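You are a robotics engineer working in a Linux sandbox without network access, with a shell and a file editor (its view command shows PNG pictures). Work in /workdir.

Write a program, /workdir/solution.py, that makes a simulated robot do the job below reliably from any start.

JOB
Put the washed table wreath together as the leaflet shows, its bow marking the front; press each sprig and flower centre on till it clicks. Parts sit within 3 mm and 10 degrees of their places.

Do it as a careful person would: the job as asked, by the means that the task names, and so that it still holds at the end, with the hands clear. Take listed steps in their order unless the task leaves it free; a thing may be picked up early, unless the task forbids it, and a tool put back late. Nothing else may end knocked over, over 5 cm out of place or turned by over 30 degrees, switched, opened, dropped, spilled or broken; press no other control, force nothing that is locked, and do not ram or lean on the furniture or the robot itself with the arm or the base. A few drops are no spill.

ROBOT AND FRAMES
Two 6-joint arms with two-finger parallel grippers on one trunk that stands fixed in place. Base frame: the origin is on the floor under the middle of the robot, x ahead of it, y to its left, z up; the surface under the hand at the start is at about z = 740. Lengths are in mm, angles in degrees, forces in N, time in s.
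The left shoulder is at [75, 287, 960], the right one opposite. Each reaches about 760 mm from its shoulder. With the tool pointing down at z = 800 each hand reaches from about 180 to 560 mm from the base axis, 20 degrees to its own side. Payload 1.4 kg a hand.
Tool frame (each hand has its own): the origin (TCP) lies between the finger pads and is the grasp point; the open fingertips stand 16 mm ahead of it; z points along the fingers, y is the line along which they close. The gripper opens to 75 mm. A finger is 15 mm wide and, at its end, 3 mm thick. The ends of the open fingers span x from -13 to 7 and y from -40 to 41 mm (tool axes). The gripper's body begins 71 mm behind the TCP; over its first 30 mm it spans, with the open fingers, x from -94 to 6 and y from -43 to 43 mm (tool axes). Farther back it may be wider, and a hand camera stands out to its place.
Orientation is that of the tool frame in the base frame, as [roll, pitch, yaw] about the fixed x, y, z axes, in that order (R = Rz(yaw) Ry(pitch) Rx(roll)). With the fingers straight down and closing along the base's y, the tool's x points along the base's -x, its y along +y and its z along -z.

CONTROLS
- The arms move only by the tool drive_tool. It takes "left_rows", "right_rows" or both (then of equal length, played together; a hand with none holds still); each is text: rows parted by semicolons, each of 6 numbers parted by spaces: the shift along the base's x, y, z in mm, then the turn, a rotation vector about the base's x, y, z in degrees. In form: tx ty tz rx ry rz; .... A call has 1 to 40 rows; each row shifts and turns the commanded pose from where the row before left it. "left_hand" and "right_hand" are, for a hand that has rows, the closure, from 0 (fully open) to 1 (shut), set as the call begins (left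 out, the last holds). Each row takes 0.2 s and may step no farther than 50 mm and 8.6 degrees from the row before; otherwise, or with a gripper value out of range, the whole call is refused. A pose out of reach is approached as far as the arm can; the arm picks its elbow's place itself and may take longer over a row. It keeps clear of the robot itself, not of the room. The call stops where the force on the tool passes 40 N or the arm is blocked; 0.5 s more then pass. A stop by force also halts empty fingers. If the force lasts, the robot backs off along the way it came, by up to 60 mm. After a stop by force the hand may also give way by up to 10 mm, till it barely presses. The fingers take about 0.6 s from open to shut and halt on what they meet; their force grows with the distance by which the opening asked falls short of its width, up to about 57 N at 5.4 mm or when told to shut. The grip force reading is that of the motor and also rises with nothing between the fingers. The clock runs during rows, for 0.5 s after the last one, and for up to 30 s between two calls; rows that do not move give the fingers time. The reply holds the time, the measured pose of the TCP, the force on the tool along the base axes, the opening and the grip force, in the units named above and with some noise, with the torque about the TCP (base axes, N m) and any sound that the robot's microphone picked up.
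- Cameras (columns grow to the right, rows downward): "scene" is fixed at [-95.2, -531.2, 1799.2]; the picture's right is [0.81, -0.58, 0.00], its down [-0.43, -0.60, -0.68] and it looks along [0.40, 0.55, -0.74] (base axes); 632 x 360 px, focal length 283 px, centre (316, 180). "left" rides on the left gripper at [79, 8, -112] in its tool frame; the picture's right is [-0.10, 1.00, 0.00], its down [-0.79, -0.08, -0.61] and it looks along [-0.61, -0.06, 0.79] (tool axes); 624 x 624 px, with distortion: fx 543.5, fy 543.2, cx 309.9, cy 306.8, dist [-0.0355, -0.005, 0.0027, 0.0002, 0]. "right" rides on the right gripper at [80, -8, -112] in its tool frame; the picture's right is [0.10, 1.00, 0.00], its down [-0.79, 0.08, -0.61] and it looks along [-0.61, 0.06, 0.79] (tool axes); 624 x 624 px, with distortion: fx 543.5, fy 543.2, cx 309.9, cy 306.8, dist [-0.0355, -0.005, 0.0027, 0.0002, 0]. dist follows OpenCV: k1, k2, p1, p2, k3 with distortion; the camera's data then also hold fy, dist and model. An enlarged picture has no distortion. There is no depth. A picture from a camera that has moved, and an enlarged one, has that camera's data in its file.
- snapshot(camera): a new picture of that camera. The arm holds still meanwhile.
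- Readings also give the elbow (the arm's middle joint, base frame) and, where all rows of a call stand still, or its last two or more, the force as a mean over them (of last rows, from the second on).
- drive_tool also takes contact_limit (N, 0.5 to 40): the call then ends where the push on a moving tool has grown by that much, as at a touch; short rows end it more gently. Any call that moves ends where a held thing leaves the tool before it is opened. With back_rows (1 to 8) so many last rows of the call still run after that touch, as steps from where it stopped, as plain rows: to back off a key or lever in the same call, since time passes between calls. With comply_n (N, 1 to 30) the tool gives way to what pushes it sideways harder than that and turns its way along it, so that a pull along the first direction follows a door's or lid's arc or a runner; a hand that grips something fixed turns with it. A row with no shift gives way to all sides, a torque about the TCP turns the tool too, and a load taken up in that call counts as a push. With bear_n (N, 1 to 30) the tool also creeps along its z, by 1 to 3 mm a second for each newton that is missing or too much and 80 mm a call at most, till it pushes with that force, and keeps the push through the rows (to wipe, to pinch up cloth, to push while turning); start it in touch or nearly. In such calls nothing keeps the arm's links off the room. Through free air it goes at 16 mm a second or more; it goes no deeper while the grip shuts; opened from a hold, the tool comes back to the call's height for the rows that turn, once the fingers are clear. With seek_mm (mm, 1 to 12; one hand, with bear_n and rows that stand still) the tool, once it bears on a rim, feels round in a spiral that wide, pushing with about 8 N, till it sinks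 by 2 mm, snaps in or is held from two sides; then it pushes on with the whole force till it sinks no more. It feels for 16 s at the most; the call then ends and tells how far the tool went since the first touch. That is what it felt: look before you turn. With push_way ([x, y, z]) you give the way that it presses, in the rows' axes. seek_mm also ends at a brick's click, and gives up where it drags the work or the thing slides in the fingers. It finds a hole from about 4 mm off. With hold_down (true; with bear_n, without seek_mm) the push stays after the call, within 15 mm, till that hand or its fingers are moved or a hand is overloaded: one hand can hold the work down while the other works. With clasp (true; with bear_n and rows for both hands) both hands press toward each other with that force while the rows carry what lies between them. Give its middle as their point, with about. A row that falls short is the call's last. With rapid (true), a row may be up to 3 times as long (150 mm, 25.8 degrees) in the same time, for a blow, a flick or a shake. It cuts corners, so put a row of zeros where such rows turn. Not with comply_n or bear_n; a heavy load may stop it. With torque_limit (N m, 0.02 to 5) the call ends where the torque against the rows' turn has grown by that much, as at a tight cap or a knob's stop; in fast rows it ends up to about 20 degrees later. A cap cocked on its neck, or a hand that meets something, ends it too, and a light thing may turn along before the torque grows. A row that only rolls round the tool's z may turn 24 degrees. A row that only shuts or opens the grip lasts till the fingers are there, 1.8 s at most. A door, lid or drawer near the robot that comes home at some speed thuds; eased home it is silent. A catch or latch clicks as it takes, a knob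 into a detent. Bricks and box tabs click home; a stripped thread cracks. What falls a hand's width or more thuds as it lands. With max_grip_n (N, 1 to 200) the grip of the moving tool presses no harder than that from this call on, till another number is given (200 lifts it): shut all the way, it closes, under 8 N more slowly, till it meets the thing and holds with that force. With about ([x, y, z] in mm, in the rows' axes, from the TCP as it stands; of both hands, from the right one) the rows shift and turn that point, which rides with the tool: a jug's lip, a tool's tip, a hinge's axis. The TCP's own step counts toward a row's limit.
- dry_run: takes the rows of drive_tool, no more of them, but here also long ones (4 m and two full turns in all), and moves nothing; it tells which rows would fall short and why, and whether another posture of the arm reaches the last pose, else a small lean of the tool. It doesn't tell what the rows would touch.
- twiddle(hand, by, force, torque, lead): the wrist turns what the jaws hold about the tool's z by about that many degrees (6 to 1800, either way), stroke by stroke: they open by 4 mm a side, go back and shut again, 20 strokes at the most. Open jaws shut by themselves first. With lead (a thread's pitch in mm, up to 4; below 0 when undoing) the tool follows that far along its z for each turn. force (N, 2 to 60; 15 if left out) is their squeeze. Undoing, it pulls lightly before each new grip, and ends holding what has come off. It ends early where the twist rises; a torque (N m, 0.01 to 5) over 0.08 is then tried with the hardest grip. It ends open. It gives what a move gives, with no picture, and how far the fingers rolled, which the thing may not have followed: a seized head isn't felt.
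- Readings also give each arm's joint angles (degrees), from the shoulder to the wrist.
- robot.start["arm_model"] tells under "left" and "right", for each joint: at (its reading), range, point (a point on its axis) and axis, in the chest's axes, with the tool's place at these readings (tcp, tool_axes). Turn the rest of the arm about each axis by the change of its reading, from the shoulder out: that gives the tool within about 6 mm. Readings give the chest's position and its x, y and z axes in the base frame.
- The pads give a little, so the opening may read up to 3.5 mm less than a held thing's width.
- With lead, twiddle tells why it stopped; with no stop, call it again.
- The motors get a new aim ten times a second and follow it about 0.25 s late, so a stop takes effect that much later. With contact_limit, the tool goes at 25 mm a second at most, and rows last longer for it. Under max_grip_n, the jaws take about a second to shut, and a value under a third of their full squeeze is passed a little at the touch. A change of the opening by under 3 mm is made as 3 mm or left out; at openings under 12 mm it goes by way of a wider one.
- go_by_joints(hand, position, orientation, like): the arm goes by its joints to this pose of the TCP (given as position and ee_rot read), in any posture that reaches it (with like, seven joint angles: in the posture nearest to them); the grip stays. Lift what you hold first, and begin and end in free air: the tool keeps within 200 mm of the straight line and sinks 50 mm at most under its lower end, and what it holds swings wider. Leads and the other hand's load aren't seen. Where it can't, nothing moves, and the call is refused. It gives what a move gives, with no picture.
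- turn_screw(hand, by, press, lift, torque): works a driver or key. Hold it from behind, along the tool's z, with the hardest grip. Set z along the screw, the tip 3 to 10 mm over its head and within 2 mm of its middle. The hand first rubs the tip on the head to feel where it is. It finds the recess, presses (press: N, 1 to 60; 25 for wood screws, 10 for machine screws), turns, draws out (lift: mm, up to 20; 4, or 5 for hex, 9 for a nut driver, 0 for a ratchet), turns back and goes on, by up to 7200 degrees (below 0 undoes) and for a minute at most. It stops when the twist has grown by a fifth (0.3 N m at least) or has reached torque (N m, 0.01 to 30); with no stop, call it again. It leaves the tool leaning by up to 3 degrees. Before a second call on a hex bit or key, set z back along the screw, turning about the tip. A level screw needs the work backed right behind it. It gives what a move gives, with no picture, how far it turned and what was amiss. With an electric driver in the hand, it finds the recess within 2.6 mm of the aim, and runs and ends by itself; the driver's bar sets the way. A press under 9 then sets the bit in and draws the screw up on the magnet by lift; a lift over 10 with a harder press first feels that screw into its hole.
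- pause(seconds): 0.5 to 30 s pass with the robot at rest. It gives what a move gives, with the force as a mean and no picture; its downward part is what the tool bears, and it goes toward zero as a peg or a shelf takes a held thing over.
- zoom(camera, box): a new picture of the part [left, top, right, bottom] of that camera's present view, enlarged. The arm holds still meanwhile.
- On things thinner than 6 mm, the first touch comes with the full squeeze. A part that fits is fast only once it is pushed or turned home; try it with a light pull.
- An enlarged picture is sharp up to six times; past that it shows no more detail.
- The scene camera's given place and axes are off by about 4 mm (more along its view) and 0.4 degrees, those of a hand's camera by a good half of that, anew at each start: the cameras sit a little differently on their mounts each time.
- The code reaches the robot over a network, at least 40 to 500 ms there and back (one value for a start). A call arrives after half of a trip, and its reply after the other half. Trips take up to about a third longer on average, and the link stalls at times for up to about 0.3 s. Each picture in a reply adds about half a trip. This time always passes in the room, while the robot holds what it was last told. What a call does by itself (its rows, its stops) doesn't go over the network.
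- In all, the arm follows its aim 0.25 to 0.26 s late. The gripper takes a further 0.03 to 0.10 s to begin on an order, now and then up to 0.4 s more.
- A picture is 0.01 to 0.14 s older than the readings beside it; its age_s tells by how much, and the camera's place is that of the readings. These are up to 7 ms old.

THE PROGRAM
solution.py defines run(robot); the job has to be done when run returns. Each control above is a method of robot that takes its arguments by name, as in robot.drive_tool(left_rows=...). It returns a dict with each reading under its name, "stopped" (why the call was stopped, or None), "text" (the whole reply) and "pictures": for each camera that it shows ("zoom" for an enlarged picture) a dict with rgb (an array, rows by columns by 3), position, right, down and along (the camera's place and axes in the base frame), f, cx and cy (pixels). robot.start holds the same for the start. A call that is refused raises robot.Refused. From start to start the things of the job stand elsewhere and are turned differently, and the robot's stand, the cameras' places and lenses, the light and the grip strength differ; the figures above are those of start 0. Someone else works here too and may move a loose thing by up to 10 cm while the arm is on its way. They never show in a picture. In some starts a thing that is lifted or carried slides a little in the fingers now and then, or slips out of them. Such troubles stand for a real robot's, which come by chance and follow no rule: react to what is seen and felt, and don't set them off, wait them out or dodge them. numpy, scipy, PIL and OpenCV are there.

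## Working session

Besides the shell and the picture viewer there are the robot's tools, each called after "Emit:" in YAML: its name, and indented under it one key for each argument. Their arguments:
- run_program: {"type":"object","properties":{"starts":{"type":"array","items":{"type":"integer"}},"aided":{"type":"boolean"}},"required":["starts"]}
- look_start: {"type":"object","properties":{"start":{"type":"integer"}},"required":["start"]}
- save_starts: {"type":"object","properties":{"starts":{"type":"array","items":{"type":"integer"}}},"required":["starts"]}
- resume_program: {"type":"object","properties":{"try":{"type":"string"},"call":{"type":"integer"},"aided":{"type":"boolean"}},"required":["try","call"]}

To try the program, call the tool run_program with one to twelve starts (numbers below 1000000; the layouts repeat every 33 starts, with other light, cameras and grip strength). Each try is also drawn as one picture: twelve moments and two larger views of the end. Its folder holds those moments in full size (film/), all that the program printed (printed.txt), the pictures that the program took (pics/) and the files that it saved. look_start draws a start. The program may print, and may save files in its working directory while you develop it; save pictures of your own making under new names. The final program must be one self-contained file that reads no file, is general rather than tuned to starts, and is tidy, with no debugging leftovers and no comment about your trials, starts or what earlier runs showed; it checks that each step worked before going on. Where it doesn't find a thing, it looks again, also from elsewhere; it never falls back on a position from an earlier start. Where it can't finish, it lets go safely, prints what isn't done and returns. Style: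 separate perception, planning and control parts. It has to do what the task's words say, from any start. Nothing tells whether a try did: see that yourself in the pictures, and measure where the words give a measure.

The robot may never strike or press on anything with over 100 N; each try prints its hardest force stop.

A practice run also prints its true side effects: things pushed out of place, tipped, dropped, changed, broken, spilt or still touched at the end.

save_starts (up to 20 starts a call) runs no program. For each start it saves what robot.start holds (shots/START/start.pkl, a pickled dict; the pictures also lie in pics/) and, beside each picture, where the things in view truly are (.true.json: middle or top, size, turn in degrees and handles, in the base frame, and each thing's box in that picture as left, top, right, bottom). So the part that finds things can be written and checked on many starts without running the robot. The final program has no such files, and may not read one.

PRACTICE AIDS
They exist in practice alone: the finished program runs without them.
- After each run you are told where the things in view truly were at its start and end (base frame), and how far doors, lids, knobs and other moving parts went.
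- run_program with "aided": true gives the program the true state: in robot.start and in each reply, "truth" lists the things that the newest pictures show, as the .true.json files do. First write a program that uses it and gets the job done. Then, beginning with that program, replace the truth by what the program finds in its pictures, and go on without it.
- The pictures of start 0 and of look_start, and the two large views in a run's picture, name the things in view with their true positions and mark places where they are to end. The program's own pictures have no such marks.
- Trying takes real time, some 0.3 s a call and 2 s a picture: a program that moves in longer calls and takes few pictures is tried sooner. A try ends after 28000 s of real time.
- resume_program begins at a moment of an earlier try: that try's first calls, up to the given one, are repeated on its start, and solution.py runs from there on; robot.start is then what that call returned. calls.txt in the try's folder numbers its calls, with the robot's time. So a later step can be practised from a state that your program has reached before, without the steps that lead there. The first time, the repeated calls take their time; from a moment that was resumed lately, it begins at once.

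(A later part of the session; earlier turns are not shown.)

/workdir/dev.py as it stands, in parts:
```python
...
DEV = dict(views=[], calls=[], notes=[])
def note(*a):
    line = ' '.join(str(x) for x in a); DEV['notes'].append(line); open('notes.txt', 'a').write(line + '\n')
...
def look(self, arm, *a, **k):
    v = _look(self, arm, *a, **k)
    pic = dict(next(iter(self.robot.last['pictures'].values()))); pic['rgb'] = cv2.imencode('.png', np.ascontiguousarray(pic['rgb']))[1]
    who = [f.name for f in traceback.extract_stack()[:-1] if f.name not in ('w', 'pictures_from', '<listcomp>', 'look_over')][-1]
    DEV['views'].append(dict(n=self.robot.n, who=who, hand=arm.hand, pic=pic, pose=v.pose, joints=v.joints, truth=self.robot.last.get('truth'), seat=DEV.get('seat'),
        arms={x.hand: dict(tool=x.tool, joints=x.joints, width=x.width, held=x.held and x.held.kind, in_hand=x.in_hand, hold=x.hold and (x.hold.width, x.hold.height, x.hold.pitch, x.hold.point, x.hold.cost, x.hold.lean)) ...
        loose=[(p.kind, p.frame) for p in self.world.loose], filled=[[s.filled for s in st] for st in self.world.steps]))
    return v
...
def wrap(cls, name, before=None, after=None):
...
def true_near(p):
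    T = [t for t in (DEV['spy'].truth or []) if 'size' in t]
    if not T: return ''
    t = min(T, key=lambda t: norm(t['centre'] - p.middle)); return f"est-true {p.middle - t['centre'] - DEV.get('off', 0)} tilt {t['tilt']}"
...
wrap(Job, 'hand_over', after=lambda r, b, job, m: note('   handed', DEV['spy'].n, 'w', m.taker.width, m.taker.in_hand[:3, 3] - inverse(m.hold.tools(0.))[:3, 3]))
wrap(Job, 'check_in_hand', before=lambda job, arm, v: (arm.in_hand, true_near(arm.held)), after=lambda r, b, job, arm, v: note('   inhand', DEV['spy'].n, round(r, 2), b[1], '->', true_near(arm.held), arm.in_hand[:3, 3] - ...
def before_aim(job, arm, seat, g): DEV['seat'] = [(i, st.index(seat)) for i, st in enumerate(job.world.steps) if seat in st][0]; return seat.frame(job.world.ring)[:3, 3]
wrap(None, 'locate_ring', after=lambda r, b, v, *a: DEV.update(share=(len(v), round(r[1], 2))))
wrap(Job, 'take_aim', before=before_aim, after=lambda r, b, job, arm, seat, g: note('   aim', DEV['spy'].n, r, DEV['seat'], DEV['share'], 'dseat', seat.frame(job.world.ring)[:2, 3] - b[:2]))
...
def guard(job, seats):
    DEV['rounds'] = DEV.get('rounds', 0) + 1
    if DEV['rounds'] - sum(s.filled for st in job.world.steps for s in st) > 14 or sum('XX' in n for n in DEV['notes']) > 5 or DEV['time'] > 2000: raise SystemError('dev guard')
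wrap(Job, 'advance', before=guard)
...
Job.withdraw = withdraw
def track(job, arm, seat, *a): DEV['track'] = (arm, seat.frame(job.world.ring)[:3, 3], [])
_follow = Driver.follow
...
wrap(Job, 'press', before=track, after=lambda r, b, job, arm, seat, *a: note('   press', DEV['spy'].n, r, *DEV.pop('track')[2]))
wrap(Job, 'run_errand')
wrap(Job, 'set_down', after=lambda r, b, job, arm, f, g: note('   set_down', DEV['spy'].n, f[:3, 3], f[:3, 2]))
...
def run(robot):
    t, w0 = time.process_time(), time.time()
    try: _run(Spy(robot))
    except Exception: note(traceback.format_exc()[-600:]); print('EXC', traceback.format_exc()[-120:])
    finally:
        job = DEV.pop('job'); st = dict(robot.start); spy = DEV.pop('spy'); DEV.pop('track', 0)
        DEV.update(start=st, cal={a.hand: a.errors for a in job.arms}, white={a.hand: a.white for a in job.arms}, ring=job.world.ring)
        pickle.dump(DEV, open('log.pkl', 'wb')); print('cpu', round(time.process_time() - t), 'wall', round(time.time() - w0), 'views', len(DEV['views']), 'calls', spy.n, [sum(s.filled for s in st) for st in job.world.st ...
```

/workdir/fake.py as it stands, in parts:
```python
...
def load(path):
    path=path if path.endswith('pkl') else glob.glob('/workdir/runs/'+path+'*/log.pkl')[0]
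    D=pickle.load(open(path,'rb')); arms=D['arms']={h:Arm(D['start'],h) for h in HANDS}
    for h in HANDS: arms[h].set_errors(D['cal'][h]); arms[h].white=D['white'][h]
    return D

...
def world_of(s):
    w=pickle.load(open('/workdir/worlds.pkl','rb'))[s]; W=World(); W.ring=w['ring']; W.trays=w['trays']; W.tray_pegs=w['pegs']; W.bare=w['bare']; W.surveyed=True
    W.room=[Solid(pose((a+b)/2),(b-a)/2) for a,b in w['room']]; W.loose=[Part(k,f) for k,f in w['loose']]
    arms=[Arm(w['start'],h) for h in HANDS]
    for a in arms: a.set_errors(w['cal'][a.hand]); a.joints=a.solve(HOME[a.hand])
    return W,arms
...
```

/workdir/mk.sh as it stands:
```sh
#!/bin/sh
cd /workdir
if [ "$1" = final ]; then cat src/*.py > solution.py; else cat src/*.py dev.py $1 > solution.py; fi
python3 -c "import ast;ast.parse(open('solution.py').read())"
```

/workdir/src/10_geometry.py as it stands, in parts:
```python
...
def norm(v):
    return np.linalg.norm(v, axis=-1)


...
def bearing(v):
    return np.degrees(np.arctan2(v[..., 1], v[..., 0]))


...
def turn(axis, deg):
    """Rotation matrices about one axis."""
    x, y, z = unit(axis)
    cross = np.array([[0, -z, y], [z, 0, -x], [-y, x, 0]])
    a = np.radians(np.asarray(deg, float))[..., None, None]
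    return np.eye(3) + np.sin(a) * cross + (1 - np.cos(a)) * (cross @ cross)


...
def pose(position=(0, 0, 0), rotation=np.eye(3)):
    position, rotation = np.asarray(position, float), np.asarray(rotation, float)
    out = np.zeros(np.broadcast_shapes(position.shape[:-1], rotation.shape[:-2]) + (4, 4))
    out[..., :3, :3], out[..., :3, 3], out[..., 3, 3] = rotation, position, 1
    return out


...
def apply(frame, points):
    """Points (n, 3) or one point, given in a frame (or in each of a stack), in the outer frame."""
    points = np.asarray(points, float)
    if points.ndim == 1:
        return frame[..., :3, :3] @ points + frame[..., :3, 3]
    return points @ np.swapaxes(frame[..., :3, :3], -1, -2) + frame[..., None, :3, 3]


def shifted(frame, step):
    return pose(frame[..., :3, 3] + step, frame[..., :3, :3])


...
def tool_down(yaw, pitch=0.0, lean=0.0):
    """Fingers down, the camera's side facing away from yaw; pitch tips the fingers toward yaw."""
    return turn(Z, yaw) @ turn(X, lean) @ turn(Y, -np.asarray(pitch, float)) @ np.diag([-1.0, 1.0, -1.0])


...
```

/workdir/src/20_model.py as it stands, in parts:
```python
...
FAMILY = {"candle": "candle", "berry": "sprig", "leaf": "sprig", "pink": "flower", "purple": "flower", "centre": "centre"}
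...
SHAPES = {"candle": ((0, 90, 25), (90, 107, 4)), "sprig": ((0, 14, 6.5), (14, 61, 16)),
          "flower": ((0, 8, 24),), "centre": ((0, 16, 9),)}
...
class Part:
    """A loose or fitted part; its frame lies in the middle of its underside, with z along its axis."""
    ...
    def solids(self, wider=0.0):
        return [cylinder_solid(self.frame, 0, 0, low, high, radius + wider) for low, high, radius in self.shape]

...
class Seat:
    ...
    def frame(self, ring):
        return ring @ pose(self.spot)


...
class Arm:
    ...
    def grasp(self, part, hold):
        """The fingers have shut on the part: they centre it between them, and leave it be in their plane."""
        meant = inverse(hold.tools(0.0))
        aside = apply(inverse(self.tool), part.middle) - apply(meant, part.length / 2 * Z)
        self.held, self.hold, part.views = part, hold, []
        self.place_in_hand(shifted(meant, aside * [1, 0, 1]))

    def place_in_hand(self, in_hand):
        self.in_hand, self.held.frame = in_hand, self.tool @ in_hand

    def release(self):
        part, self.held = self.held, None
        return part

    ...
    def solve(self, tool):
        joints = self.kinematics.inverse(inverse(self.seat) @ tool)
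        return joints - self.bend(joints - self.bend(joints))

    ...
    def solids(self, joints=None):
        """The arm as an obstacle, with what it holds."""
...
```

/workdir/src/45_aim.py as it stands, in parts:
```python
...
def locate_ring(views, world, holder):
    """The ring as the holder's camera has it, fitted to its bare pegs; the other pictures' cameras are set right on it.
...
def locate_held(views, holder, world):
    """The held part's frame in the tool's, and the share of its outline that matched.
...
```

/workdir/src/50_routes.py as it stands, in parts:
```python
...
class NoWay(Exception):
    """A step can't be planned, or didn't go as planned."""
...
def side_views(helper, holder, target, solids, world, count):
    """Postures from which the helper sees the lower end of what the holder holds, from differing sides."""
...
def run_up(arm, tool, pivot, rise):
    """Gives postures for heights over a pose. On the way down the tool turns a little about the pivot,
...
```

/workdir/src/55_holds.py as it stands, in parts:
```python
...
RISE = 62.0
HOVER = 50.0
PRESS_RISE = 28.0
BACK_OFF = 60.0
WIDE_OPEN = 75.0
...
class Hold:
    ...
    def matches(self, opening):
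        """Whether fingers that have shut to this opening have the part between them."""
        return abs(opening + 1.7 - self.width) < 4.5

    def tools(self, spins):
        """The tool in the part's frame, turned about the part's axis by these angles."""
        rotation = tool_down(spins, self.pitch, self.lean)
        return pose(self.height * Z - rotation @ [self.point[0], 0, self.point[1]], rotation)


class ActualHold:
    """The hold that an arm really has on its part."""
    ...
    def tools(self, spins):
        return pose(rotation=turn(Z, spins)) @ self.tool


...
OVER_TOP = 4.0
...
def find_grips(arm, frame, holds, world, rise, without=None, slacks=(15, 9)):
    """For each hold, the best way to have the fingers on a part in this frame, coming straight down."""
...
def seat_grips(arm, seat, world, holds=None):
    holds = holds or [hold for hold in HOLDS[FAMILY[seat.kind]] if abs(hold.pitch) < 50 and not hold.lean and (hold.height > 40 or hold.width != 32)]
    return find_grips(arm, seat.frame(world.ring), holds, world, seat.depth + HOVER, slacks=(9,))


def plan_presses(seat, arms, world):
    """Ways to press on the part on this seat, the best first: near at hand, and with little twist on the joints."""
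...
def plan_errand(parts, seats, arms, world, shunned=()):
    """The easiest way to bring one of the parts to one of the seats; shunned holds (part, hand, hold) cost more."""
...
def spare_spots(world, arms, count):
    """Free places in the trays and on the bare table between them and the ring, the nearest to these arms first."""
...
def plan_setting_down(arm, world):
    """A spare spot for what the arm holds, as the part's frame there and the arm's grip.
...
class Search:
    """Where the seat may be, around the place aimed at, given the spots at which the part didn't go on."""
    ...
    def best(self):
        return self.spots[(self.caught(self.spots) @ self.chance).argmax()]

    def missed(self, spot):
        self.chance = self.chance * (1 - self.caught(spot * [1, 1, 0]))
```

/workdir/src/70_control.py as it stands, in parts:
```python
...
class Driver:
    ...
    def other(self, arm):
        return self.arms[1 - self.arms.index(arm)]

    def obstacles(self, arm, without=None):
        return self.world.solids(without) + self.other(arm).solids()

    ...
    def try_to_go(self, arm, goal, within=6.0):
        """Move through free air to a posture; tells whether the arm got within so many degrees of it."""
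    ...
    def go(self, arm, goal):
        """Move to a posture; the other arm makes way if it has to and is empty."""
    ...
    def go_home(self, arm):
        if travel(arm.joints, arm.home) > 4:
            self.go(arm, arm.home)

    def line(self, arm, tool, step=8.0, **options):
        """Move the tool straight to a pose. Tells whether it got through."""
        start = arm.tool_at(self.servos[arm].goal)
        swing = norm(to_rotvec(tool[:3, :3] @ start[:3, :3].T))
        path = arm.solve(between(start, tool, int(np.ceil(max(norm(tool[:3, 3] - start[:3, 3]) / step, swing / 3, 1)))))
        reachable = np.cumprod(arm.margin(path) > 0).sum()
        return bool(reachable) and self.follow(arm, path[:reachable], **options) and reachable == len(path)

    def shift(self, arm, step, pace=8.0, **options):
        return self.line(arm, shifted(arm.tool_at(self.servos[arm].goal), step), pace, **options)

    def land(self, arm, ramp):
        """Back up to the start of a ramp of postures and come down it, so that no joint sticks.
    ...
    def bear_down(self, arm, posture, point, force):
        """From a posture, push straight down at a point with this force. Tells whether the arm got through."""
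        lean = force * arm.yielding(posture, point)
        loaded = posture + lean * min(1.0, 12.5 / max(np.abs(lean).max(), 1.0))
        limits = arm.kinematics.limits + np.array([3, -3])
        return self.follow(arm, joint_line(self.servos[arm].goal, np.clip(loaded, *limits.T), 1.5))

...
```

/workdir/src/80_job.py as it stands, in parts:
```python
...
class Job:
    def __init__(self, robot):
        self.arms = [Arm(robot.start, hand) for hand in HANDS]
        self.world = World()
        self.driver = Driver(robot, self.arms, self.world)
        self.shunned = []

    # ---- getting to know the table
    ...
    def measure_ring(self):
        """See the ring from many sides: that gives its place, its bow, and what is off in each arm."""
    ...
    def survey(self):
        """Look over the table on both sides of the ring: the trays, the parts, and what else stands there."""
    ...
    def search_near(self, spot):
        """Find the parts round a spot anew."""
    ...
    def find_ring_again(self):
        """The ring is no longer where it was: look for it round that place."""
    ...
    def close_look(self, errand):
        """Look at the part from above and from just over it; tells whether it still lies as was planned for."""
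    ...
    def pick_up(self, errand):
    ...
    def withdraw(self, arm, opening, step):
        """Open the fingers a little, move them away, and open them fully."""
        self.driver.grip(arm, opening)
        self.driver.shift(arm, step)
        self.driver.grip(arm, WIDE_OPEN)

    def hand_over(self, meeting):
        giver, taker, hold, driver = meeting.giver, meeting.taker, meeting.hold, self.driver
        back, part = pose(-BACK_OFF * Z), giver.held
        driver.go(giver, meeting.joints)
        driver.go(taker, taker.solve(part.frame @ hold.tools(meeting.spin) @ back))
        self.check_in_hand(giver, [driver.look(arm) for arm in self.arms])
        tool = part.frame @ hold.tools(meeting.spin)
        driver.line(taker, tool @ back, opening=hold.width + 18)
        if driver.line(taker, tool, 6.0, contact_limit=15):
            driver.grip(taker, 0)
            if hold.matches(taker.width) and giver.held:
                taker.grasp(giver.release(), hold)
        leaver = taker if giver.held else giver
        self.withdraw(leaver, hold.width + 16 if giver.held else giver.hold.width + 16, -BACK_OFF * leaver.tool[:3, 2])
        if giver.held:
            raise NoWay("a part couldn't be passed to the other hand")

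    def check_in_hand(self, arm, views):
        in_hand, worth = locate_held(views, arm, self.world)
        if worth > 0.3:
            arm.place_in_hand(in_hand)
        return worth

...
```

```bash
cd /workdir && python3 - <<'E'
def sub(path, old, new, count=1):
    s=open(path).read(); assert old in s,(path,old[:60]); open(path,'w').write(s.replace(old,new,count))
def cut(path, a, b, new):
    s=open(path).read(); i=s.index(a); j=s.index(b,i) if b else len(s); open(path,'w').write(s[:i]+new+s[j:])
J='src/80_job.py'
cut(J,"    def hand_over(self, meeting):",None,'''    def check_in_hand(self, arm, views, exactly):
        """Measure how the part sits in the fingers; tells whether that is about as was thought."""
        in_hand, worth = locate_held(views, arm, self.world)
        ends = np.array([0 * Z, arm.held.length * Z])
        steady = norm(apply(in_hand, ends) - apply(arm.in_hand, ends)).max() < 9
        if worth > 0.3 and (exactly or not steady):
            arm.place_in_hand(in_hand)
        return steady or worth <= 0.3

    def hand_over(self, meeting):
        giver, taker, hold, driver = meeting.giver, meeting.taker, meeting.hold, self.driver
        back, part = pose(-BACK_OFF * Z), giver.held
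        driver.go(giver, meeting.joints)
        driver.go(taker, taker.solve(part.frame @ hold.tools(meeting.spin) @ back))
        self.check_in_hand(giver, [driver.look(arm) for arm in self.arms], False)
        tool = part.frame @ hold.tools(meeting.spin)
        driver.line(taker, tool @ back, opening=hold.width + 18)
        if driver.line(taker, tool, 6.0, contact_limit=15):
            driver.grip(taker, 0)
            if hold.matches(taker.width) and giver.held:
                taker.grasp(giver.release(), hold)
        leaver = taker if giver.held else giver
        self.withdraw(leaver, hold.width + 16 if giver.held else giver.hold.width + 16, -BACK_OFF * leaver.tool[:3, 2])
        if giver.held:
            raise NoWay("a part couldn't be passed to the other hand")

    def set_down(self, arm, frame, grip):
        driver, tool = self.driver, frame @ grip.hold.tools(grip.spin)
        driver.go(arm, arm.solve(shifted(tool, RISE * Z)))
        driver.line(arm, shifted(tool, -1.5 * Z), 5.0, contact_limit=12)
        self.world.loose.append(Part(arm.release().kind, frame))
        self.withdraw(arm, grip.opening, RISE * Z)

    def free_hands(self):
        for arm in self.arms:
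            if arm.held:
                self.set_down(arm, *plan_setting_down(arm, self.world))

    def put_grip(self, arm, seat):
        grips = seat_grips(arm, seat, self.world, [ActualHold(arm)])
        if not grips:
            raise NoWay(f"the {arm.held.kind} part can't be fitted as it is held")
        return grips[0]

    def take_aim(self, arm, seat, grip):
        """Hold the part over its seat and measure both; tells whether both were about where they should be."""
        driver, helper, world = self.driver, self.driver.other(arm), self.world
        tool = seat.frame(world.ring) @ grip.hold.tools(grip.spin)
        driver.go(arm, arm.solve(shifted(tool, (seat.depth + HOVER) * Z)))
        views, target = [driver.look(arm)], apply(seat.frame(world.ring), seat.depth * Z)
        for joints in side_views(helper, arm, target, driver.obstacles(helper) + arm.solids(arm.solve(tool)), world, 2):
            if driver.try_to_go(helper, joints):
                views.append(driver.look(helper, (target + arm.held.frame[:3, 3]) / 2, 200))
        ring, share = locate_ring(views, world, arm)
        if share < 0.27:
            self.find_ring_again()
            return False
        level = pose(rotation=turn(Z, bearing(ring[:3, 0])))
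        world.ring = shifted(level, (apply(ring, seat.spot + seat.depth * Z) - apply(level, seat.spot)) * [1, 1, 0])
        return self.check_in_hand(arm, views, True)

    def engage(self, arm, seat, tool):
        """Lower the part onto its seat, trying spots round the aim; tells whether it slid all the way on."""
        driver, search, inset = self.driver, Search(1.3, 1.5), 5.0
        entered = shifted(tool, (seat.depth - inset) * Z)
        mouth = apply(entered, arm.in_hand[:3, 3])

        def offset():
            return arm.held.frame[:3, 3] - mouth
        if not driver.line(arm, shifted(entered, 14 * Z), contact_limit=15):
            return False
        for _ in range(6):
            aim = search.best()
            ramp = run_up(arm, shifted(entered, aim), mouth + aim, 14.0)
            for _ in range(3):
                if not driver.land(arm, ramp(14, inset + 2, 6)):
                    return False
                if norm((offset() - aim)[:2]) < 0.9:
                    break
            search.missed(offset())
            driver.follow(arm, ramp(inset + 2, 0, 5)[1:])
            if offset()[2] < inset / 2:
                driver.line(arm, shifted(arm.tool, (inset - seat.depth - offset()[2]) * Z), 2.5)
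                if offset()[2] < inset - seat.depth + 3:
                    return True
                driver.shift(arm, (seat.depth + 2) * Z, 4.0)
        return False

    def fit_on(self, arm, seat):
        for _ in range(5):
            grip = self.put_grip(arm, seat)
            if self.take_aim(arm, seat, grip):
                self.driver.clicked = False
                if self.engage(arm, seat, seat.frame(self.world.ring) @ ActualHold(arm).tools(grip.spin)):
                    arm.release()
                    self.withdraw(arm, grip.opening, (seat.depth + HOVER) * Z)
                    seat.filled, seat.clicked = True, seat.clicks and self.driver.clicked
                    return
                self.driver.shift(arm, (seat.spot[2] + seat.depth + HOVER - arm.held.frame[2, 3]) * Z)
        raise NoWay(f"a {seat.kind} part didn't go on")

    def press_home(self, seat):
        """Press on the part's top with the shut fingertips, harder and harder till it clicks."""
        driver, grips = self.driver, plan_presses(seat, self.arms, self.world)
        if not grips:
            raise NoWay(f"no way found to press a {seat.kind} part home")
        grip = grips[min(self.pressed[seat], len(grips) - 1)]
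        self.pressed[seat] += 1
        arm, tool = grip.arm, seat.frame(self.world.ring) @ grip.hold.tools(grip.spin)
        tip = np.insert(grip.hold.point, 1, 0)
        top = apply(tool, tip) - OVER_TOP * Z
        driver.grip(arm, 0)
        driver.go(arm, arm.solve(shifted(tool, PRESS_RISE * Z)))
        driver.clicked = False
        if driver.line(arm, shifted(tool, 12 * Z), contact_limit=15) and driver.land(arm, run_up(arm, tool, top, 12.0)(12, 2, 6)):
            driver.line(arm, shifted(tool, -OVER_TOP * Z), 2.0)
            posture = driver.servos[arm].goal
            driver.bear_down(arm, posture, top, 2)
            seat.filled = apply(arm.tool, tip)[2] > top[2] - 7
            for force in (16, 21, 26, 30) if seat.filled else ():
                if not driver.bear_down(arm, posture, top, force) or driver.clicked:
                    break
            driver.bear_down(arm, posture, top, 0)
        driver.line(arm, shifted(tool, PRESS_RISE * Z))
        driver.grip(arm, WIDE_OPEN)
        seat.clicked = seat.filled and driver.clicked

    def run_errand(self, errand):
        """Tells whether the part was brought where it was to go."""
        if not self.close_look(errand) or not self.pick_up(errand):
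            return False
        for meeting in errand.meetings:
            self.hand_over(meeting)
        arm = errand.put.arm
        if errand.seat:
            self.fit_on(arm, errand.seat)
        else:
            grips = find_grips(arm, errand.spot, [ActualHold(arm)], self.world, RISE, slacks=(12,))
            self.set_down(arm, *((errand.spot, grips[0]) if grips else plan_setting_down(arm, self.world)))
        return True

    def advance(self, seats):
        """Do the next thing toward finishing these seats; after a setback, take stock."""
        for seat in seats:
            if seat.filled:
                return self.press_home(seat)
        parts = [part for part in self.world.loose if any(seat.kind == part.kind for seat in seats)]
        if not parts:
            return self.survey()
        errand = plan_errand(parts, seats, self.arms, self.world, self.shunned)
        try:
            if self.run_errand(errand):
                return
        except (Moved, Dropped) as trouble:
            return self.search_near(trouble.part.middle)
        except NoWay:
            self.free_hands()
        self.shunned.append((errand.part, errand.pick.arm.hand, errand.pick.hold))

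    def work(self):
        for arm in self.arms:
            self.driver.go_home(arm)
        self.measure_ring()
        self.survey()
        for step in self.world.steps:
            for _ in range(3 * len(step) + 8):
                seats = [seat for seat in step if not seat.done]
                if seats:
                    self.advance(seats)
            if not all(seat.done for seat in step):
                raise NoWay("a step of the leaflet couldn't be finished")
        for arm in self.arms:
            self.driver.go_home(arm)


def run(robot):
    Job(robot).work()
''')
sub(J,"        self.shunned = []\n","        self.shunned, self.pressed = [], Counter()\n")
D='dev.py'
sub(D,"""wrap(Job, 'check_in_hand', before=lambda job, arm, v: (arm.in_hand, true_near(arm.held)), after=lambda r, b, job, arm, v: note('   inhand', DEV['spy'].n, round(r, 2), b[1],""",
"""wrap(None, 'locate_held', after=lambda r, b, *a: DEV.update(worth=r[1]))
wrap(Job, 'check_in_hand', before=lambda job, arm, *v: (arm.in_hand, true_near(arm.held)), after=lambda r, b, job, arm, *v: note('   inhand', DEV['spy'].n, round(DEV['worth'], 2), r, b[1],""")
sub(D,"round(r[1], 2))))","round(float(r[1]), 2))))")
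sub(D,"DEV['rounds'] - sum(s.filled for st","DEV['rounds'] - sum(s.filled + s.clicked for st")
sub(D,"or DEV['time'] > 2000","or DEV['time'] > 2400 or max(job.pressed.values(), default=0) > 3")
cut(D,"def track(job","wrap(Job, 'run_errand')",'''def track(job, arm, seat, *a): DEV['track'] = (seat.frame(job.world.ring)[:3, 3], [], arm)
def track_press(job, seat): DEV['track'] = (apply(seat.frame(job.world.ring), SHAPES[FAMILY[seat.kind]][-1][1] * Z), [], None)
_follow = Driver.follow
def follow(self, arm, *a, **k):
    r = _follow(self, arm, *a, **k); t = DEV.get('track'); DEV.setdefault('errs', []).append((self.robot.n, arm.hand, self.servos[arm].goal - arm.joints))
    if t and (t[2] is None or t[2] is arm):
        at = (arm.held.frame[:3, 3] if arm.held else apply(arm.tool, [6, 0, 16])) - t[0]
        t[1].append(f"[{at[0]:.1f} {at[1]:.1f} {at[2]:.1f}]f{arm.force[2]:.0f}" + ('*' if 'snap' in str(self.robot.last.get('heard')) else '') + ('' if r else '!'))
    return r
Driver.follow = follow
wrap(Job, 'engage', before=track, after=lambda r, b, job, arm, seat, *a: note('   engage', DEV['spy'].n, r, *DEV.pop('track')[1][1:]))
wrap(None, 'plan_presses', after=lambda r, b, seat, *a: DEV.update(pg=r and (lambda g: f"{g.arm.hand[0]} p{g.hold.pitch} c{g.cost:.0f}")(r[min(DEV['job'].pressed[seat], len(r) - 1)])))
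wrap(Job, 'press_home', before=track_press, after=lambda r, b, job, seat: note('   press', DEV['spy'].n, seat.clicked, seat.filled, DEV['pg'], *DEV.pop('track')[1][2:-1]))
''')
sub(D,"[sum(s.filled for s in st)","[sum(s.done for s in st)")
E
sh mk.sh && cat > /tmp/t3.py <<'E'
exec(open('/workdir/fake.py').read())
for s in list(pickle.load(open('/workdir/worlds.pkl','rb')))[:12]:
    W,arms=world_of(s)
    for st in W.steps[:4]:
        for seat in st: seat.filled=True
    for seat in W.steps[4]: seat.filled=True
    out=[]
    for seat in W.steps[1]+W.steps[2]+W.steps[4]:
        for a in arms: a.joints=a.solve(seat.frame(W.ring)@pose(120*Z,tool_down(0,15))); a.joints=a.home if np.isnan(a.joints).any() else a.joints
        g=plan_presses(seat,arms,W); out.append(f"{g[0].arm.hand[0]}{g[0].hold.pitch}:{g[0].cost:.0f}/{len(g)}" if g else 'NONE')
    print(s,W.ring[:2,3],*out,[tuple(np.round(p[:2]-W.ring[:2,3]).astype(int).tolist()) for p in spare_spots(W,arms,3)])
E
python3 /tmp/t3.py
```

```text
33 [415.9  19.7] r10:14/10 r10:13/10 r26:17/8 l-10:17/7 r10:13/10 r10:15/9 l18:17/7 l10:16/9 r10:13/10 r10:14/10 r26:18/6 l10:16/7 [(-100, -120), (-100, 120), (-100, -170)]
34 [411.3 -47.1] r18:13/8 l10:12/10 r10:11/10 r10:11/6 l10:12/10 r10:11/10 r10:11/7 r18:13/7 l10:13/9 r10:12/10 r10:11/9 r10:12/6 [(-100, 120), (-100, 170), (-50, 150)]
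35 [511.8  44.8] l10:15/5 r18:13/10 r18:14/6 l35:25/1 l10:14/8 r10:12/9 l35:25/2 l26:18/4 l10:14/6 r10:12/10 r26:20/3 l26:23/2 [(-150, -40), (-150, -90), (-160, 40)]
36 [478.9 169. ] l10:16/7 l10:18/7 l26:17/4 l10:16/5 l10:17/9 l26:17/4 l10:17/5 l10:16/6 l10:16/8 l26:17/5 l26:16/4 l10:16/5 [(-110, -170), (-110, -120), (-60, -170)]
37 [429.4 -34. ] r10:14/10 r-10:15/7 r18:19/6 l10:16/10 r-10:15/9 r18:17/6 l10:17/9 r-10:14/10 r10:15/10 r-10:17/6 l26:18/8 r10:16/10 [(-120, 100), (-120, 150), (-120, -100)]
38 [497.5  82.1] l26:19/2 l10:11/5 l10:12/9 r26:18/4 l10:12/5 l10:11/9 l18:14/8 l26:20/2 l18:18/4 l10:12/6 l10:13/10 l26:20/3 [(-140, -80), (-140, -130), (-150, -180)]
39 [417.6  94.3] l10:13/10 l18:15/6 l10:13/6 l10:12/10 l10:15/7 l10:13/6 l10:12/9 l10:13/10 l10:15/9 l10:13/6 l10:13/7 l10:13/10 [(-180, -90), (-130, -90), (-180, -40)]
40 [388.7  -9.3] l10:13/9 r10:12/10 r10:11/10 r10:11/7 l10:12/10 r10:11/10 r10:11/9 r18:13/8 l10:12/9 r10:12/10 r10:11/10 r10:12/9 [(-130, 90), (-140, -80), (-130, 140)]
41 [467.6  60. ] r10:17/9 l26:21/3 l10:14/6 l10:13/10 l26:21/4 l10:15/5 l10:13/9 l10:14/10 r18:19/7 l18:19/4 l-10:13/7 l10:14/10 [(-90, -130), (-90, -180), (-40, -150)]
42 [402.4 -49.6] r10:13/6 l18:13/9 l10:11/10 l18:12/10 r18:16/7 l10:11/10 l10:11/10 r10:13/7 r10:15/7 l10:12/10 l10:11/10 r10:13/7 [(-100, 120), (-100, 170), (-50, 150)]
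43 [507.3 120.4] l10:16/9 l26:19/3 l26:18/3 l10:16/5 l26:18/6 l26:20/2 l10:16/5 l10:15/8 l18:17/9 l26:23/2 l26:17/5 l-10:15/6 [(-140, -120), (-140, -70), (-90, -130)]
```

Emit:
run_program:
  starts: [33,35,36,37,40,41,42,43]
  aided: true

```text
start 33: the program ran to its end; ended at 959 s after 444 calls; force stops 0; side effects: none; picture: runs/019_start33/film.png
truly, at the start (base frame, mm): wreath ring middle [416.0, 20.0, 779.0], turned -139.0 degrees; plastic flower middle [555.0, -240.0, 758.0], turned -85.0 degrees; plastic flower middle [563.0, -330.0, 758.0], turned -85.0 degrees; plastic flower middle [485.0, -337.0, 758.0], turned -85.0 degrees; plastic flower middle [478.0, -247.0, 758.0], turned -85.0 degrees; battery candle middle [362.0, -246.0, 797.0], turned -85.0 degrees; berry sprig middle [653.0, 287.0, 755.0], turned -1.0 degrees; flower centre middle [570.0, -478.0, 748.0], turned -171.0 degrees; leaf sprig middle [553.0, 293.0, 774.0], turned -16.0 degrees; berry sprig middle [435.0, 260.0, 759.0], turned 80.0 degrees; flower centre middle [453.0, -484.0, 748.0], turned -89.0 degrees; leaf sprig middle [484.0, 349.0, 759.0], turned -44.0 degrees; berry sprig middle [421.0, 310.0, 759.0], turned -13.0 degrees; flower centre middle [349.0, -340.0, 752.0], turned -85.0 degrees; leaf sprig middle [262.0, 481.0, 755.0], turned 147.0 degrees; berry sprig middle [340.0, 360.0, 760.0], turned 94.0 degrees
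truly, at the end (base frame, mm): wreath ring middle [416.0, 20.0, 779.0], turned -139.0 degrees; plastic flower middle [555.0, -240.0, 758.0], turned -85.0 degrees; plastic flower middle [563.0, -330.0, 758.0], turned -85.0 degrees; plastic flower middle [485.0, -337.0, 758.0], turned -85.0 degrees; plastic flower middle [478.0, -247.0, 758.0], turned -85.0 degrees; battery candle middle [416.0, 19.0, 803.0], turned -59.0 degrees; berry sprig middle [489.0, -29.0, 797.0], turned -77.0 degrees; leaf sprig middle [337.0, -19.0, 797.0], turned -64.0 degrees; berry sprig middle [366.0, -53.0, 797.0], turned 144.0 degrees; leaf sprig middle [484.0, 350.0, 759.0], turned -44.0 degrees; berry sprig middle [465.0, 93.0, 797.0], turned 145.0 degrees; flower centre middle [349.0, -340.0, 752.0], turned -85.0 degrees; leaf sprig middle [377.0, 99.0, 797.0], turned 25.0 degrees; berry sprig middle [343.0, 69.0, 797.0], turned 78.0 degrees; flower centre middle [346.0, -434.0, 748.0], turned -46.0 degrees; leaf sprig middle [495.0, 59.0, 797.0], turned -94.0 degrees
EXC                                                                   ^^^^^^^^^^^^^^^^^^^^^^^^^^^^^^
SystemError: dev guard

cpu 52 wall 877 views 106 calls 444 [1, 4, 3, 0, 0]

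start 35: the program ran to its end; ended at 1695 s after 735 calls; force stops 0; side effects: none; picture: runs/019_start35/film.png
truly, at the start (base frame, mm): wreath ring middle [512.0, 45.0, 779.0], turned 162.0 degrees; plastic flower middle [603.0, -220.0, 758.0], turned -90.0 degrees; plastic flower middle [603.0, -310.0, 758.0], turned -90.0 degrees; plastic flower middle [525.0, -310.0, 758.0], turned -90.0 degrees; plastic flower middle [525.0, -220.0, 758.0], turned -90.0 degrees; battery candle middle [408.0, -188.0, 797.0], turned -28.0 degrees; berry sprig middle [709.0, 360.0, 756.0], turned -155.0 degrees; flower centre middle [415.0, -436.0, 748.0], turned -169.0 degrees; leaf sprig middle [593.0, 388.0, 759.0], turned 165.0 degrees; berry sprig middle [559.0, 306.0, 759.0], turned 99.0 degrees; flower centre middle [429.0, -259.0, 752.0], turned 94.0 degrees; leaf sprig middle [539.0, 393.0, 759.0], turned -34.0 degrees; berry sprig middle [488.0, 310.0, 759.0], turned 142.0 degrees; flower centre middle [655.0, -274.0, 748.0], turned -69.0 degrees; leaf sprig middle [353.0, 512.0, 756.0], turned 138.0 degrees; berry sprig middle [398.0, 356.0, 759.0], turned 113.0 degrees
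truly, at the end (base frame, mm): wreath ring middle [512.0, 44.0, 779.0], turned 162.0 degrees; plastic flower middle [472.0, 123.0, 806.0], turned -64.0 degrees; plastic flower middle [590.0, 84.0, 806.0], turned -66.0 degrees; plastic flower middle [552.0, -34.0, 806.0], turned -63.0 degrees; plastic flower middle [434.0, 4.0, 806.0], turned -6.0 degrees; battery candle middle [511.0, 44.0, 803.0], turned -1.0 degrees; berry sprig middle [600.0, 40.0, 797.0], turned 30.0 degrees; leaf sprig middle [464.0, -30.0, 797.0], turned 102.0 degrees; berry sprig middle [507.0, -44.0, 797.0], turned 56.0 degrees; flower centre middle [472.0, 123.0, 816.0], turned 120.0 degrees; leaf sprig middle [560.0, 118.0, 797.0], turned 147.0 degrees; berry sprig middle [424.0, 49.0, 797.0], turned 27.0 degrees; flower centre middle [655.0, -274.0, 748.0], turned -69.0 degrees; leaf sprig middle [438.0, 92.0, 797.0], turned 84.0 degrees; berry sprig middle [516.0, 132.0, 797.0], turned 117.0 degrees; flower centre middle [552.0, -34.0, 816.0], turned -91.0 degrees
EXC                                                                   ^^^^^^^^^^^^^^^^^^^^^^^^^^^^^^
SystemError: dev guard

cpu 67 wall 1459 views 158 calls 735 [1, 4, 4, 4, 3]

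start 36: the program ran to its end; ended at 1262 s after 538 calls; force stops 0; side effects: none; picture: runs/019_start36/film.png
truly, at the start (base frame, mm): wreath ring middle [472.0, 174.0, 779.0], turned -108.0 degrees; plastic flower middle [607.0, -108.0, 758.0], turned -88.0 degrees; plastic flower middle [611.0, -198.0, 758.0], turned -88.0 degrees; plastic flower middle [533.0, -201.0, 758.0], turned -88.0 degrees; plastic flower middle [529.0, -111.0, 758.0], turned -88.0 degrees; battery candle middle [400.0, -88.0, 797.0], turned -56.0 degrees; berry sprig middle [705.0, 455.0, 756.0], turned -172.0 degrees; leaf sprig middle [621.0, 432.0, 759.0], turned 163.0 degrees; berry sprig middle [520.0, 427.0, 759.0], turned 63.0 degrees; flower centre middle [495.0, -296.0, 748.0], turned -119.0 degrees; leaf sprig middle [570.0, 516.0, 759.0], turned 15.0 degrees; berry sprig middle [459.0, 443.0, 774.0], turned 132.0 degrees; leaf sprig middle [369.0, 580.0, 774.0], turned -91.0 degrees; berry sprig middle [387.0, 527.0, 774.0], turned -117.0 degrees; flower centre middle [443.0, -234.0, 752.0], turned 6.0 degrees; leaf sprig middle [473.0, 517.0, 760.0], turned 139.0 degrees
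truly, at the end (base frame, mm): wreath ring middle [525.0, 174.0, 779.0], turned -109.0 degrees; plastic flower middle [607.0, -108.0, 758.0], turned -88.0 degrees; plastic flower middle [610.0, -198.0, 758.0], turned -88.0 degrees; plastic flower middle [533.0, -201.0, 758.0], turned -88.0 degrees; plastic flower middle [529.0, -111.0, 758.0], turned -88.0 degrees; battery candle middle [524.0, 174.0, 803.0], turned -31.0 degrees; berry sprig middle [613.0, 169.0, 797.0], turned 131.0 degrees; flower centre middle [633.0, -296.0, 748.0], turned 120.0 degrees; leaf sprig middle [598.0, 126.0, 797.0], turned 161.0 degrees; berry sprig middle [519.0, 87.0, 797.0], turned -153.0 degrees; flower centre middle [495.0, -296.0, 748.0], turned -119.0 degrees; leaf sprig middle [574.0, 248.0, 797.0], turned 64.0 degrees; flower centre middle [581.0, -297.0, 748.0], turned 35.0 degrees; leaf sprig middle [476.0, 101.0, 797.0], turned -156.0 degrees; berry sprig middle [531.0, 262.0, 797.0], turned -151.0 degrees; flower centre middle [443.0, -234.0, 752.0], turned 6.0 degrees
EXC                                                                   ^^^^^^^^^^^^^^^^^^^^^^^^^^^^^^
SystemError: dev guard

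cpu 60 wall 1090 views 116 calls 538 [1, 4, 4, 0, 0]

start 37: the program ran to its end; ended at 1566 s after 717 calls; force stops 0; side effects: none; picture: runs/019_start37/film.png
truly, at the start (base frame, mm): wreath ring middle [434.0, -33.0, 779.0], turned -99.0 degrees; plastic flower middle [553.0, -320.0, 758.0], turned -90.0 degrees; plastic flower middle [553.0, -410.0, 758.0], turned -90.0 degrees; plastic flower middle [475.0, -410.0, 758.0], turned -90.0 degrees; plastic flower middle [475.0, -320.0, 758.0], turned -90.0 degrees; battery candle middle [329.0, -323.0, 797.0], turned 126.0 degrees; berry sprig middle [553.0, 327.0, 774.0], turned -90.0 degrees; flower centre middle [413.0, -326.0, 752.0], turned -161.0 degrees; leaf sprig middle [574.0, 254.0, 760.0], turned 165.0 degrees; berry sprig middle [517.0, 250.0, 759.0], turned 172.0 degrees; leaf sprig middle [481.0, 327.0, 774.0], turned 95.0 degrees; berry sprig middle [425.0, 282.0, 759.0], turned 87.0 degrees; leaf sprig middle [337.0, 243.0, 774.0], turned -154.0 degrees; berry sprig middle [383.0, 334.0, 759.0], turned -2.0 degrees; leaf sprig middle [473.0, 211.0, 759.0], turned 65.0 degrees; white drying tray middle [445.0, 285.0, 748.0], turned -90.0 degrees
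truly, at the end (base frame, mm): wreath ring middle [434.0, -33.0, 779.0], turned -99.0 degrees; plastic flower middle [506.0, 18.0, 806.0], turned 6.0 degrees; plastic flower middle [383.0, 38.0, 806.0], turned -37.0 degrees; plastic flower middle [363.0, -85.0, 806.0], turned 38.0 degrees; plastic flower middle [486.0, -104.0, 806.0], turned -54.0 degrees; battery candle middle [434.0, -33.0, 803.0], turned 161.0 degrees; berry sprig middle [425.0, 55.0, 797.0], turned -114.0 degrees; flower centre middle [383.0, 38.0, 816.0], turned -110.0 degrees; leaf sprig middle [354.0, 3.0, 797.0], turned 115.0 degrees; berry sprig middle [443.0, -120.0, 797.0], turned 4.0 degrees; flower centre middle [486.0, -104.0, 816.0], turned -116.0 degrees; leaf sprig middle [398.0, -113.0, 797.0], turned 42.0 degrees; berry sprig middle [522.0, -24.0, 797.0], turned 49.0 degrees; leaf sprig middle [470.0, 47.0, 797.0], turned -163.0 degrees; berry sprig middle [347.0, -42.0, 797.0], turned -54.0 degrees; flower centre middle [506.0, 19.0, 816.0], turned -56.0 degrees
cpu 66 wall 1432 views 149 calls 717 [1, 4, 4, 4, 4]

start 40: the program ran to its end; ended at 655 s after 299 calls; force stops 0; side effects: none; picture: runs/019_start40/film.png
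truly, at the start (base frame, mm): wreath ring middle [380.0, -10.0, 779.0], turned 110.0 degrees; plastic flower middle [492.0, -345.0, 758.0], turned -87.0 degrees; plastic flower middle [414.0, -350.0, 758.0], turned -87.0 degrees; plastic flower middle [409.0, -260.0, 758.0], turned -87.0 degrees; battery candle middle [302.0, -253.0, 797.0], turned 86.0 degrees; berry sprig middle [497.0, 368.0, 774.0], turned -92.0 degrees; flower centre middle [322.0, -401.0, 752.0], turned -33.0 degrees; leaf sprig middle [570.0, 296.0, 756.0], turned 103.0 degrees; berry sprig middle [477.0, 291.0, 760.0], turned -10.0 degrees; leaf sprig middle [407.0, 332.0, 759.0], turned -89.0 degrees; berry sprig middle [366.0, 257.0, 759.0], turned 143.0 degrees; flower centre middle [286.0, -460.0, 748.0], turned 127.0 degrees; leaf sprig middle [278.0, 293.0, 774.0], turned -156.0 degrees; berry sprig middle [286.0, 348.0, 759.0], turned -43.0 degrees; leaf sprig middle [353.0, 374.0, 774.0], turned -45.0 degrees; white drying tray middle [382.0, -306.0, 750.0], turned -87.0 degrees
truly, at the end (base frame, mm): wreath ring middle [380.0, -10.0, 779.0], turned 110.0 degrees; plastic flower middle [487.0, -255.0, 758.0], turned -87.0 degrees; plastic flower middle [492.0, -345.0, 758.0], turned -87.0 degrees; plastic flower middle [414.0, -350.0, 758.0], turned -87.0 degrees; battery candle middle [381.0, -10.0, 803.0], turned 122.0 degrees; berry sprig middle [331.0, 62.0, 797.0], turned -149.0 degrees; flower centre middle [322.0, -401.0, 752.0], turned -33.0 degrees; leaf sprig middle [570.0, 296.0, 756.0], turned 103.0 degrees; berry sprig middle [430.0, -83.0, 797.0], turned 20.0 degrees; leaf sprig middle [406.0, 332.0, 759.0], turned -89.0 degrees; berry sprig middle [308.0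, -60.0, 797.0], turned 64.0 degrees; flower centre middle [286.0, -460.0, 748.0], turned 127.0 degrees; leaf sprig middle [277.0, 292.0, 774.0], turned -156.0 degrees; berry sprig middle [453.0, 39.0, 797.0], turned 152.0 degrees; leaf sprig middle [353.0, 373.0, 774.0], turned -45.0 degrees; white drying tray middle [387.0, 330.0, 748.0], turned -92.0 degrees
EXC                                                                   ^^^^^^^^^^^^^^^^^^^^^^^^^^^^^^
SystemError: dev guard

cpu 46 wall 685 views 73 calls 299 [1, 4, 0, 0, 0]

start 41: the program ran to its end; ended at 1128 s after 491 calls; force stops 0; side effects: none; picture: runs/019_start41/film.png
truly, at the start (base frame, mm): wreath ring middle [477.0, 59.0, 779.0], turned -20.0 degrees; plastic flower middle [653.0, -220.0, 758.0], turned -90.0 degrees; plastic flower middle [653.0, -310.0, 758.0], turned -90.0 degrees; plastic flower middle [575.0, -310.0, 758.0], turned -90.0 degrees; plastic flower middle [575.0, -220.0, 758.0], turned -90.0 degrees; battery candle middle [460.0, -209.0, 797.0], turned -90.0 degrees; berry sprig middle [654.0, 449.0, 759.0], turned 99.0 degrees; flower centre middle [494.0, -338.0, 752.0], turned 174.0 degrees; leaf sprig middle [716.0, 344.0, 757.0], turned -75.0 degrees; berry sprig middle [629.0, 304.0, 759.0], turned 29.0 degrees; flower centre middle [515.0, -390.0, 748.0], turned -33.0 degrees; leaf sprig middle [523.0, 310.0, 759.0], turned 63.0 degrees; berry sprig middle [527.0, 377.0, 759.0], turned 98.0 degrees; leaf sprig middle [437.0, 343.0, 774.0], turned -154.0 degrees; berry sprig middle [437.0, 427.0, 774.0], turned -117.0 degrees; flower centre middle [709.0, -247.0, 748.0], turned 110.0 degrees
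truly, at the end (base frame, mm): wreath ring middle [483.0, 147.0, 779.0], turned -18.0 degrees; plastic flower middle [653.0, -220.0, 758.0], turned -90.0 degrees; plastic flower middle [653.0, -310.0, 758.0], turned -90.0 degrees; plastic flower middle [575.0, -310.0, 758.0], turned -90.0 degrees; plastic flower middle [575.0, -220.0, 758.0], turned -90.0 degrees; battery candle middle [482.0, 146.0, 803.0], turned -63.0 degrees; berry sprig middle [488.0, 235.0, 797.0], turned -138.0 degrees; leaf sprig middle [557.0, 99.0, 797.0], turned -130.0 degrees; berry sprig middle [571.0, 142.0, 797.0], turned -153.0 degrees; leaf sprig middle [522.0, 309.0, 759.0], turned 63.0 degrees; berry sprig middle [395.0, 152.0, 797.0], turned 27.0 degrees; leaf sprig middle [531.0, 221.0, 797.0], turned -155.0 degrees; berry sprig middle [478.0, 59.0, 797.0], turned -167.0 degrees; leaf sprig middle [435.0, 73.0, 797.0], turned -90.0 degrees; white drying tray middle [544.0, 385.0, 748.0], turned -90.0 degrees; wreath leaflet middle [840.0, 10.0, 873.0], turned -87.0 degrees
EXC                                                                   ^^^^^^^^^^^^^^^^^^^^^^^^^^^^^^
SystemError: dev guard

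cpu 65 wall 1065 views 117 calls 491 [1, 4, 3, 0, 0]

start 42: the program ran to its end; ended at 972 s after 445 calls; force stops 0; side effects: none; picture: runs/019_start42/film.png
truly, at the start (base frame, mm): wreath ring middle [394.0, -49.0, 779.0], turned 31.0 degrees; plastic flower middle [552.0, -314.0, 758.0], turned -91.0 degrees; plastic flower middle [551.0, -404.0, 758.0], turned -91.0 degrees; plastic flower middle [473.0, -403.0, 758.0], turned -91.0 degrees; plastic flower middle [474.0, -313.0, 758.0], turned -91.0 degrees; battery candle middle [332.0, -320.0, 797.0], turned -13.0 degrees; berry sprig middle [657.0, 307.0, 756.0], turned 171.0 degrees; leaf sprig middle [563.0, 254.0, 760.0], turned 154.0 degrees; berry sprig middle [475.0, 205.0, 760.0], turned -164.0 degrees; flower centre middle [516.0, -502.0, 748.0], turned 62.0 degrees; leaf sprig middle [477.0, 324.0, 774.0], turned 92.0 degrees; berry sprig middle [511.0, 265.0, 760.0], turned -129.0 degrees; flower centre middle [614.0, -432.0, 748.0], turned -116.0 degrees; leaf sprig middle [329.0, 248.0, 774.0], turned -157.0 degrees; berry sprig middle [416.0, 345.0, 760.0], turned -38.0 degrees; flower centre middle [418.0, -508.0, 748.0], turned -24.0 degrees
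truly, at the end (base frame, mm): wreath ring middle [394.0, -49.0, 779.0], turned 31.0 degrees; plastic flower middle [552.0, -314.0, 758.0], turned -91.0 degrees; plastic flower middle [551.0, -404.0, 758.0], turned -91.0 degrees; plastic flower middle [473.0, -403.0, 758.0], turned -91.0 degrees; plastic flower middle [474.0, -313.0, 758.0], turned -91.0 degrees; battery candle middle [394.0, -49.0, 803.0], turned -13.0 degrees; berry sprig middle [331.0, 13.0, 797.0], turned 58.0 degrees; flower centre middle [423.0, -352.0, 752.0], turned -81.0 degrees; leaf sprig middle [560.0, 251.0, 759.0], turned -130.0 degrees; berry sprig middle [332.0, -112.0, 797.0], turned 92.0 degrees; flower centre middle [516.0, -502.0, 748.0], turned 62.0 degrees; leaf sprig middle [309.0, -72.0, 797.0], turned 42.0 degrees; berry sprig middle [457.0, -110.0, 797.0], turned -178.0 degrees; flower centre middle [614.0, -432.0, 748.0], turned -116.0 degrees; leaf sprig middle [418.0, -134.0, 797.0], turned 104.0 degrees; berry sprig middle [456.0, 14.0, 797.0], turned 155.0 degrees
EXC                                                                   ^^^^^^^^^^^^^^^^^^^^^^^^^^^^^^
SystemError: dev guard

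cpu 51 wall 930 views 103 calls 445 [1, 4, 3, 0, 0]

start 43: the program ran to its end; ended at 555 s after 259 calls; force stops 0; side effects: none; picture: runs/019_start43/film.png
truly, at the start (base frame, mm): wreath ring middle [509.0, 116.0, 779.0], turned -70.0 degrees; plastic flower middle [617.0, -151.0, 758.0], turned -92.0 degrees; plastic flower middle [614.0, -241.0, 758.0], turned -92.0 degrees; plastic flower middle [537.0, -239.0, 758.0], turned -92.0 degrees; plastic flower middle [539.0, -149.0, 758.0], turned -92.0 degrees; battery candle middle [451.0, -150.0, 797.0], turned 49.0 degrees; berry sprig middle [708.0, 426.0, 756.0], turned -116.0 degrees; flower centre middle [470.0, -412.0, 748.0], turned -95.0 degrees; leaf sprig middle [603.0, 393.0, 774.0], turned -16.0 degrees; berry sprig middle [520.0, 351.0, 759.0], turned 165.0 degrees; flower centre middle [615.0, -329.0, 748.0], turned -170.0 degrees; leaf sprig middle [573.0, 470.0, 759.0], turned 82.0 degrees; berry sprig middle [452.0, 360.0, 759.0], turned 174.0 degrees; flower centre middle [503.0, -339.0, 748.0], turned -17.0 degrees; leaf sprig middle [366.0, 401.0, 759.0], turned 9.0 degrees; berry sprig middle [386.0, 455.0, 759.0], turned 85.0 degrees
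truly, at the end (base frame, mm): wreath ring middle [509.0, 116.0, 779.0], turned -70.0 degrees; plastic flower middle [614.0, -241.0, 758.0], turned -92.0 degrees; battery candle middle [509.0, 116.0, 803.0], turned 68.0 degrees; berry sprig middle [708.0, 426.0, 756.0], turned -116.0 degrees; leaf sprig middle [603.0, 393.0, 774.0], turned -16.0 degrees; berry sprig middle [459.0, 188.0, 797.0], turned 125.0 degrees; leaf sprig middle [573.0, 470.0, 759.0], turned 82.0 degrees; berry sprig middle [559.0, 44.0, 797.0], turned 127.0 degrees; leaf sprig middle [366.0, 401.0, 759.0], turned 9.0 degrees; berry sprig middle [581.0, 166.0, 797.0], turned -9.0 degrees; leaf sprig middle [470.0, 461.0, 760.0], turned 154.0 degrees; white drying tray middle [495.0, 435.0, 748.0], turned -90.0 degrees; white drying tray middle [508.0, -193.0, 750.0], turned -92.0 degrees; green checked tea towel middle [733.0, 683.0, 763.0], its own corners [[663.0, 776.0, 745.0], [805.0, 683.0, 745.0], [753.0, 669.0, 802.0], [630.0, 596.0, 753.0]], 24% lying open; towel tray middle [732.0, 698.0, 746.0], turned -90.0 degrees; wreath leaflet middle [826.0, 119.0, 873.0], turned -98.0 degrees
EXC  found to bring a {parts[0].kind} part to its place")
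<run_path>.NoWay: no way found to bring a berry part to its place

cpu 30 wall 553 views 66 calls 259 [1, 3, 0, 0, 0]
```

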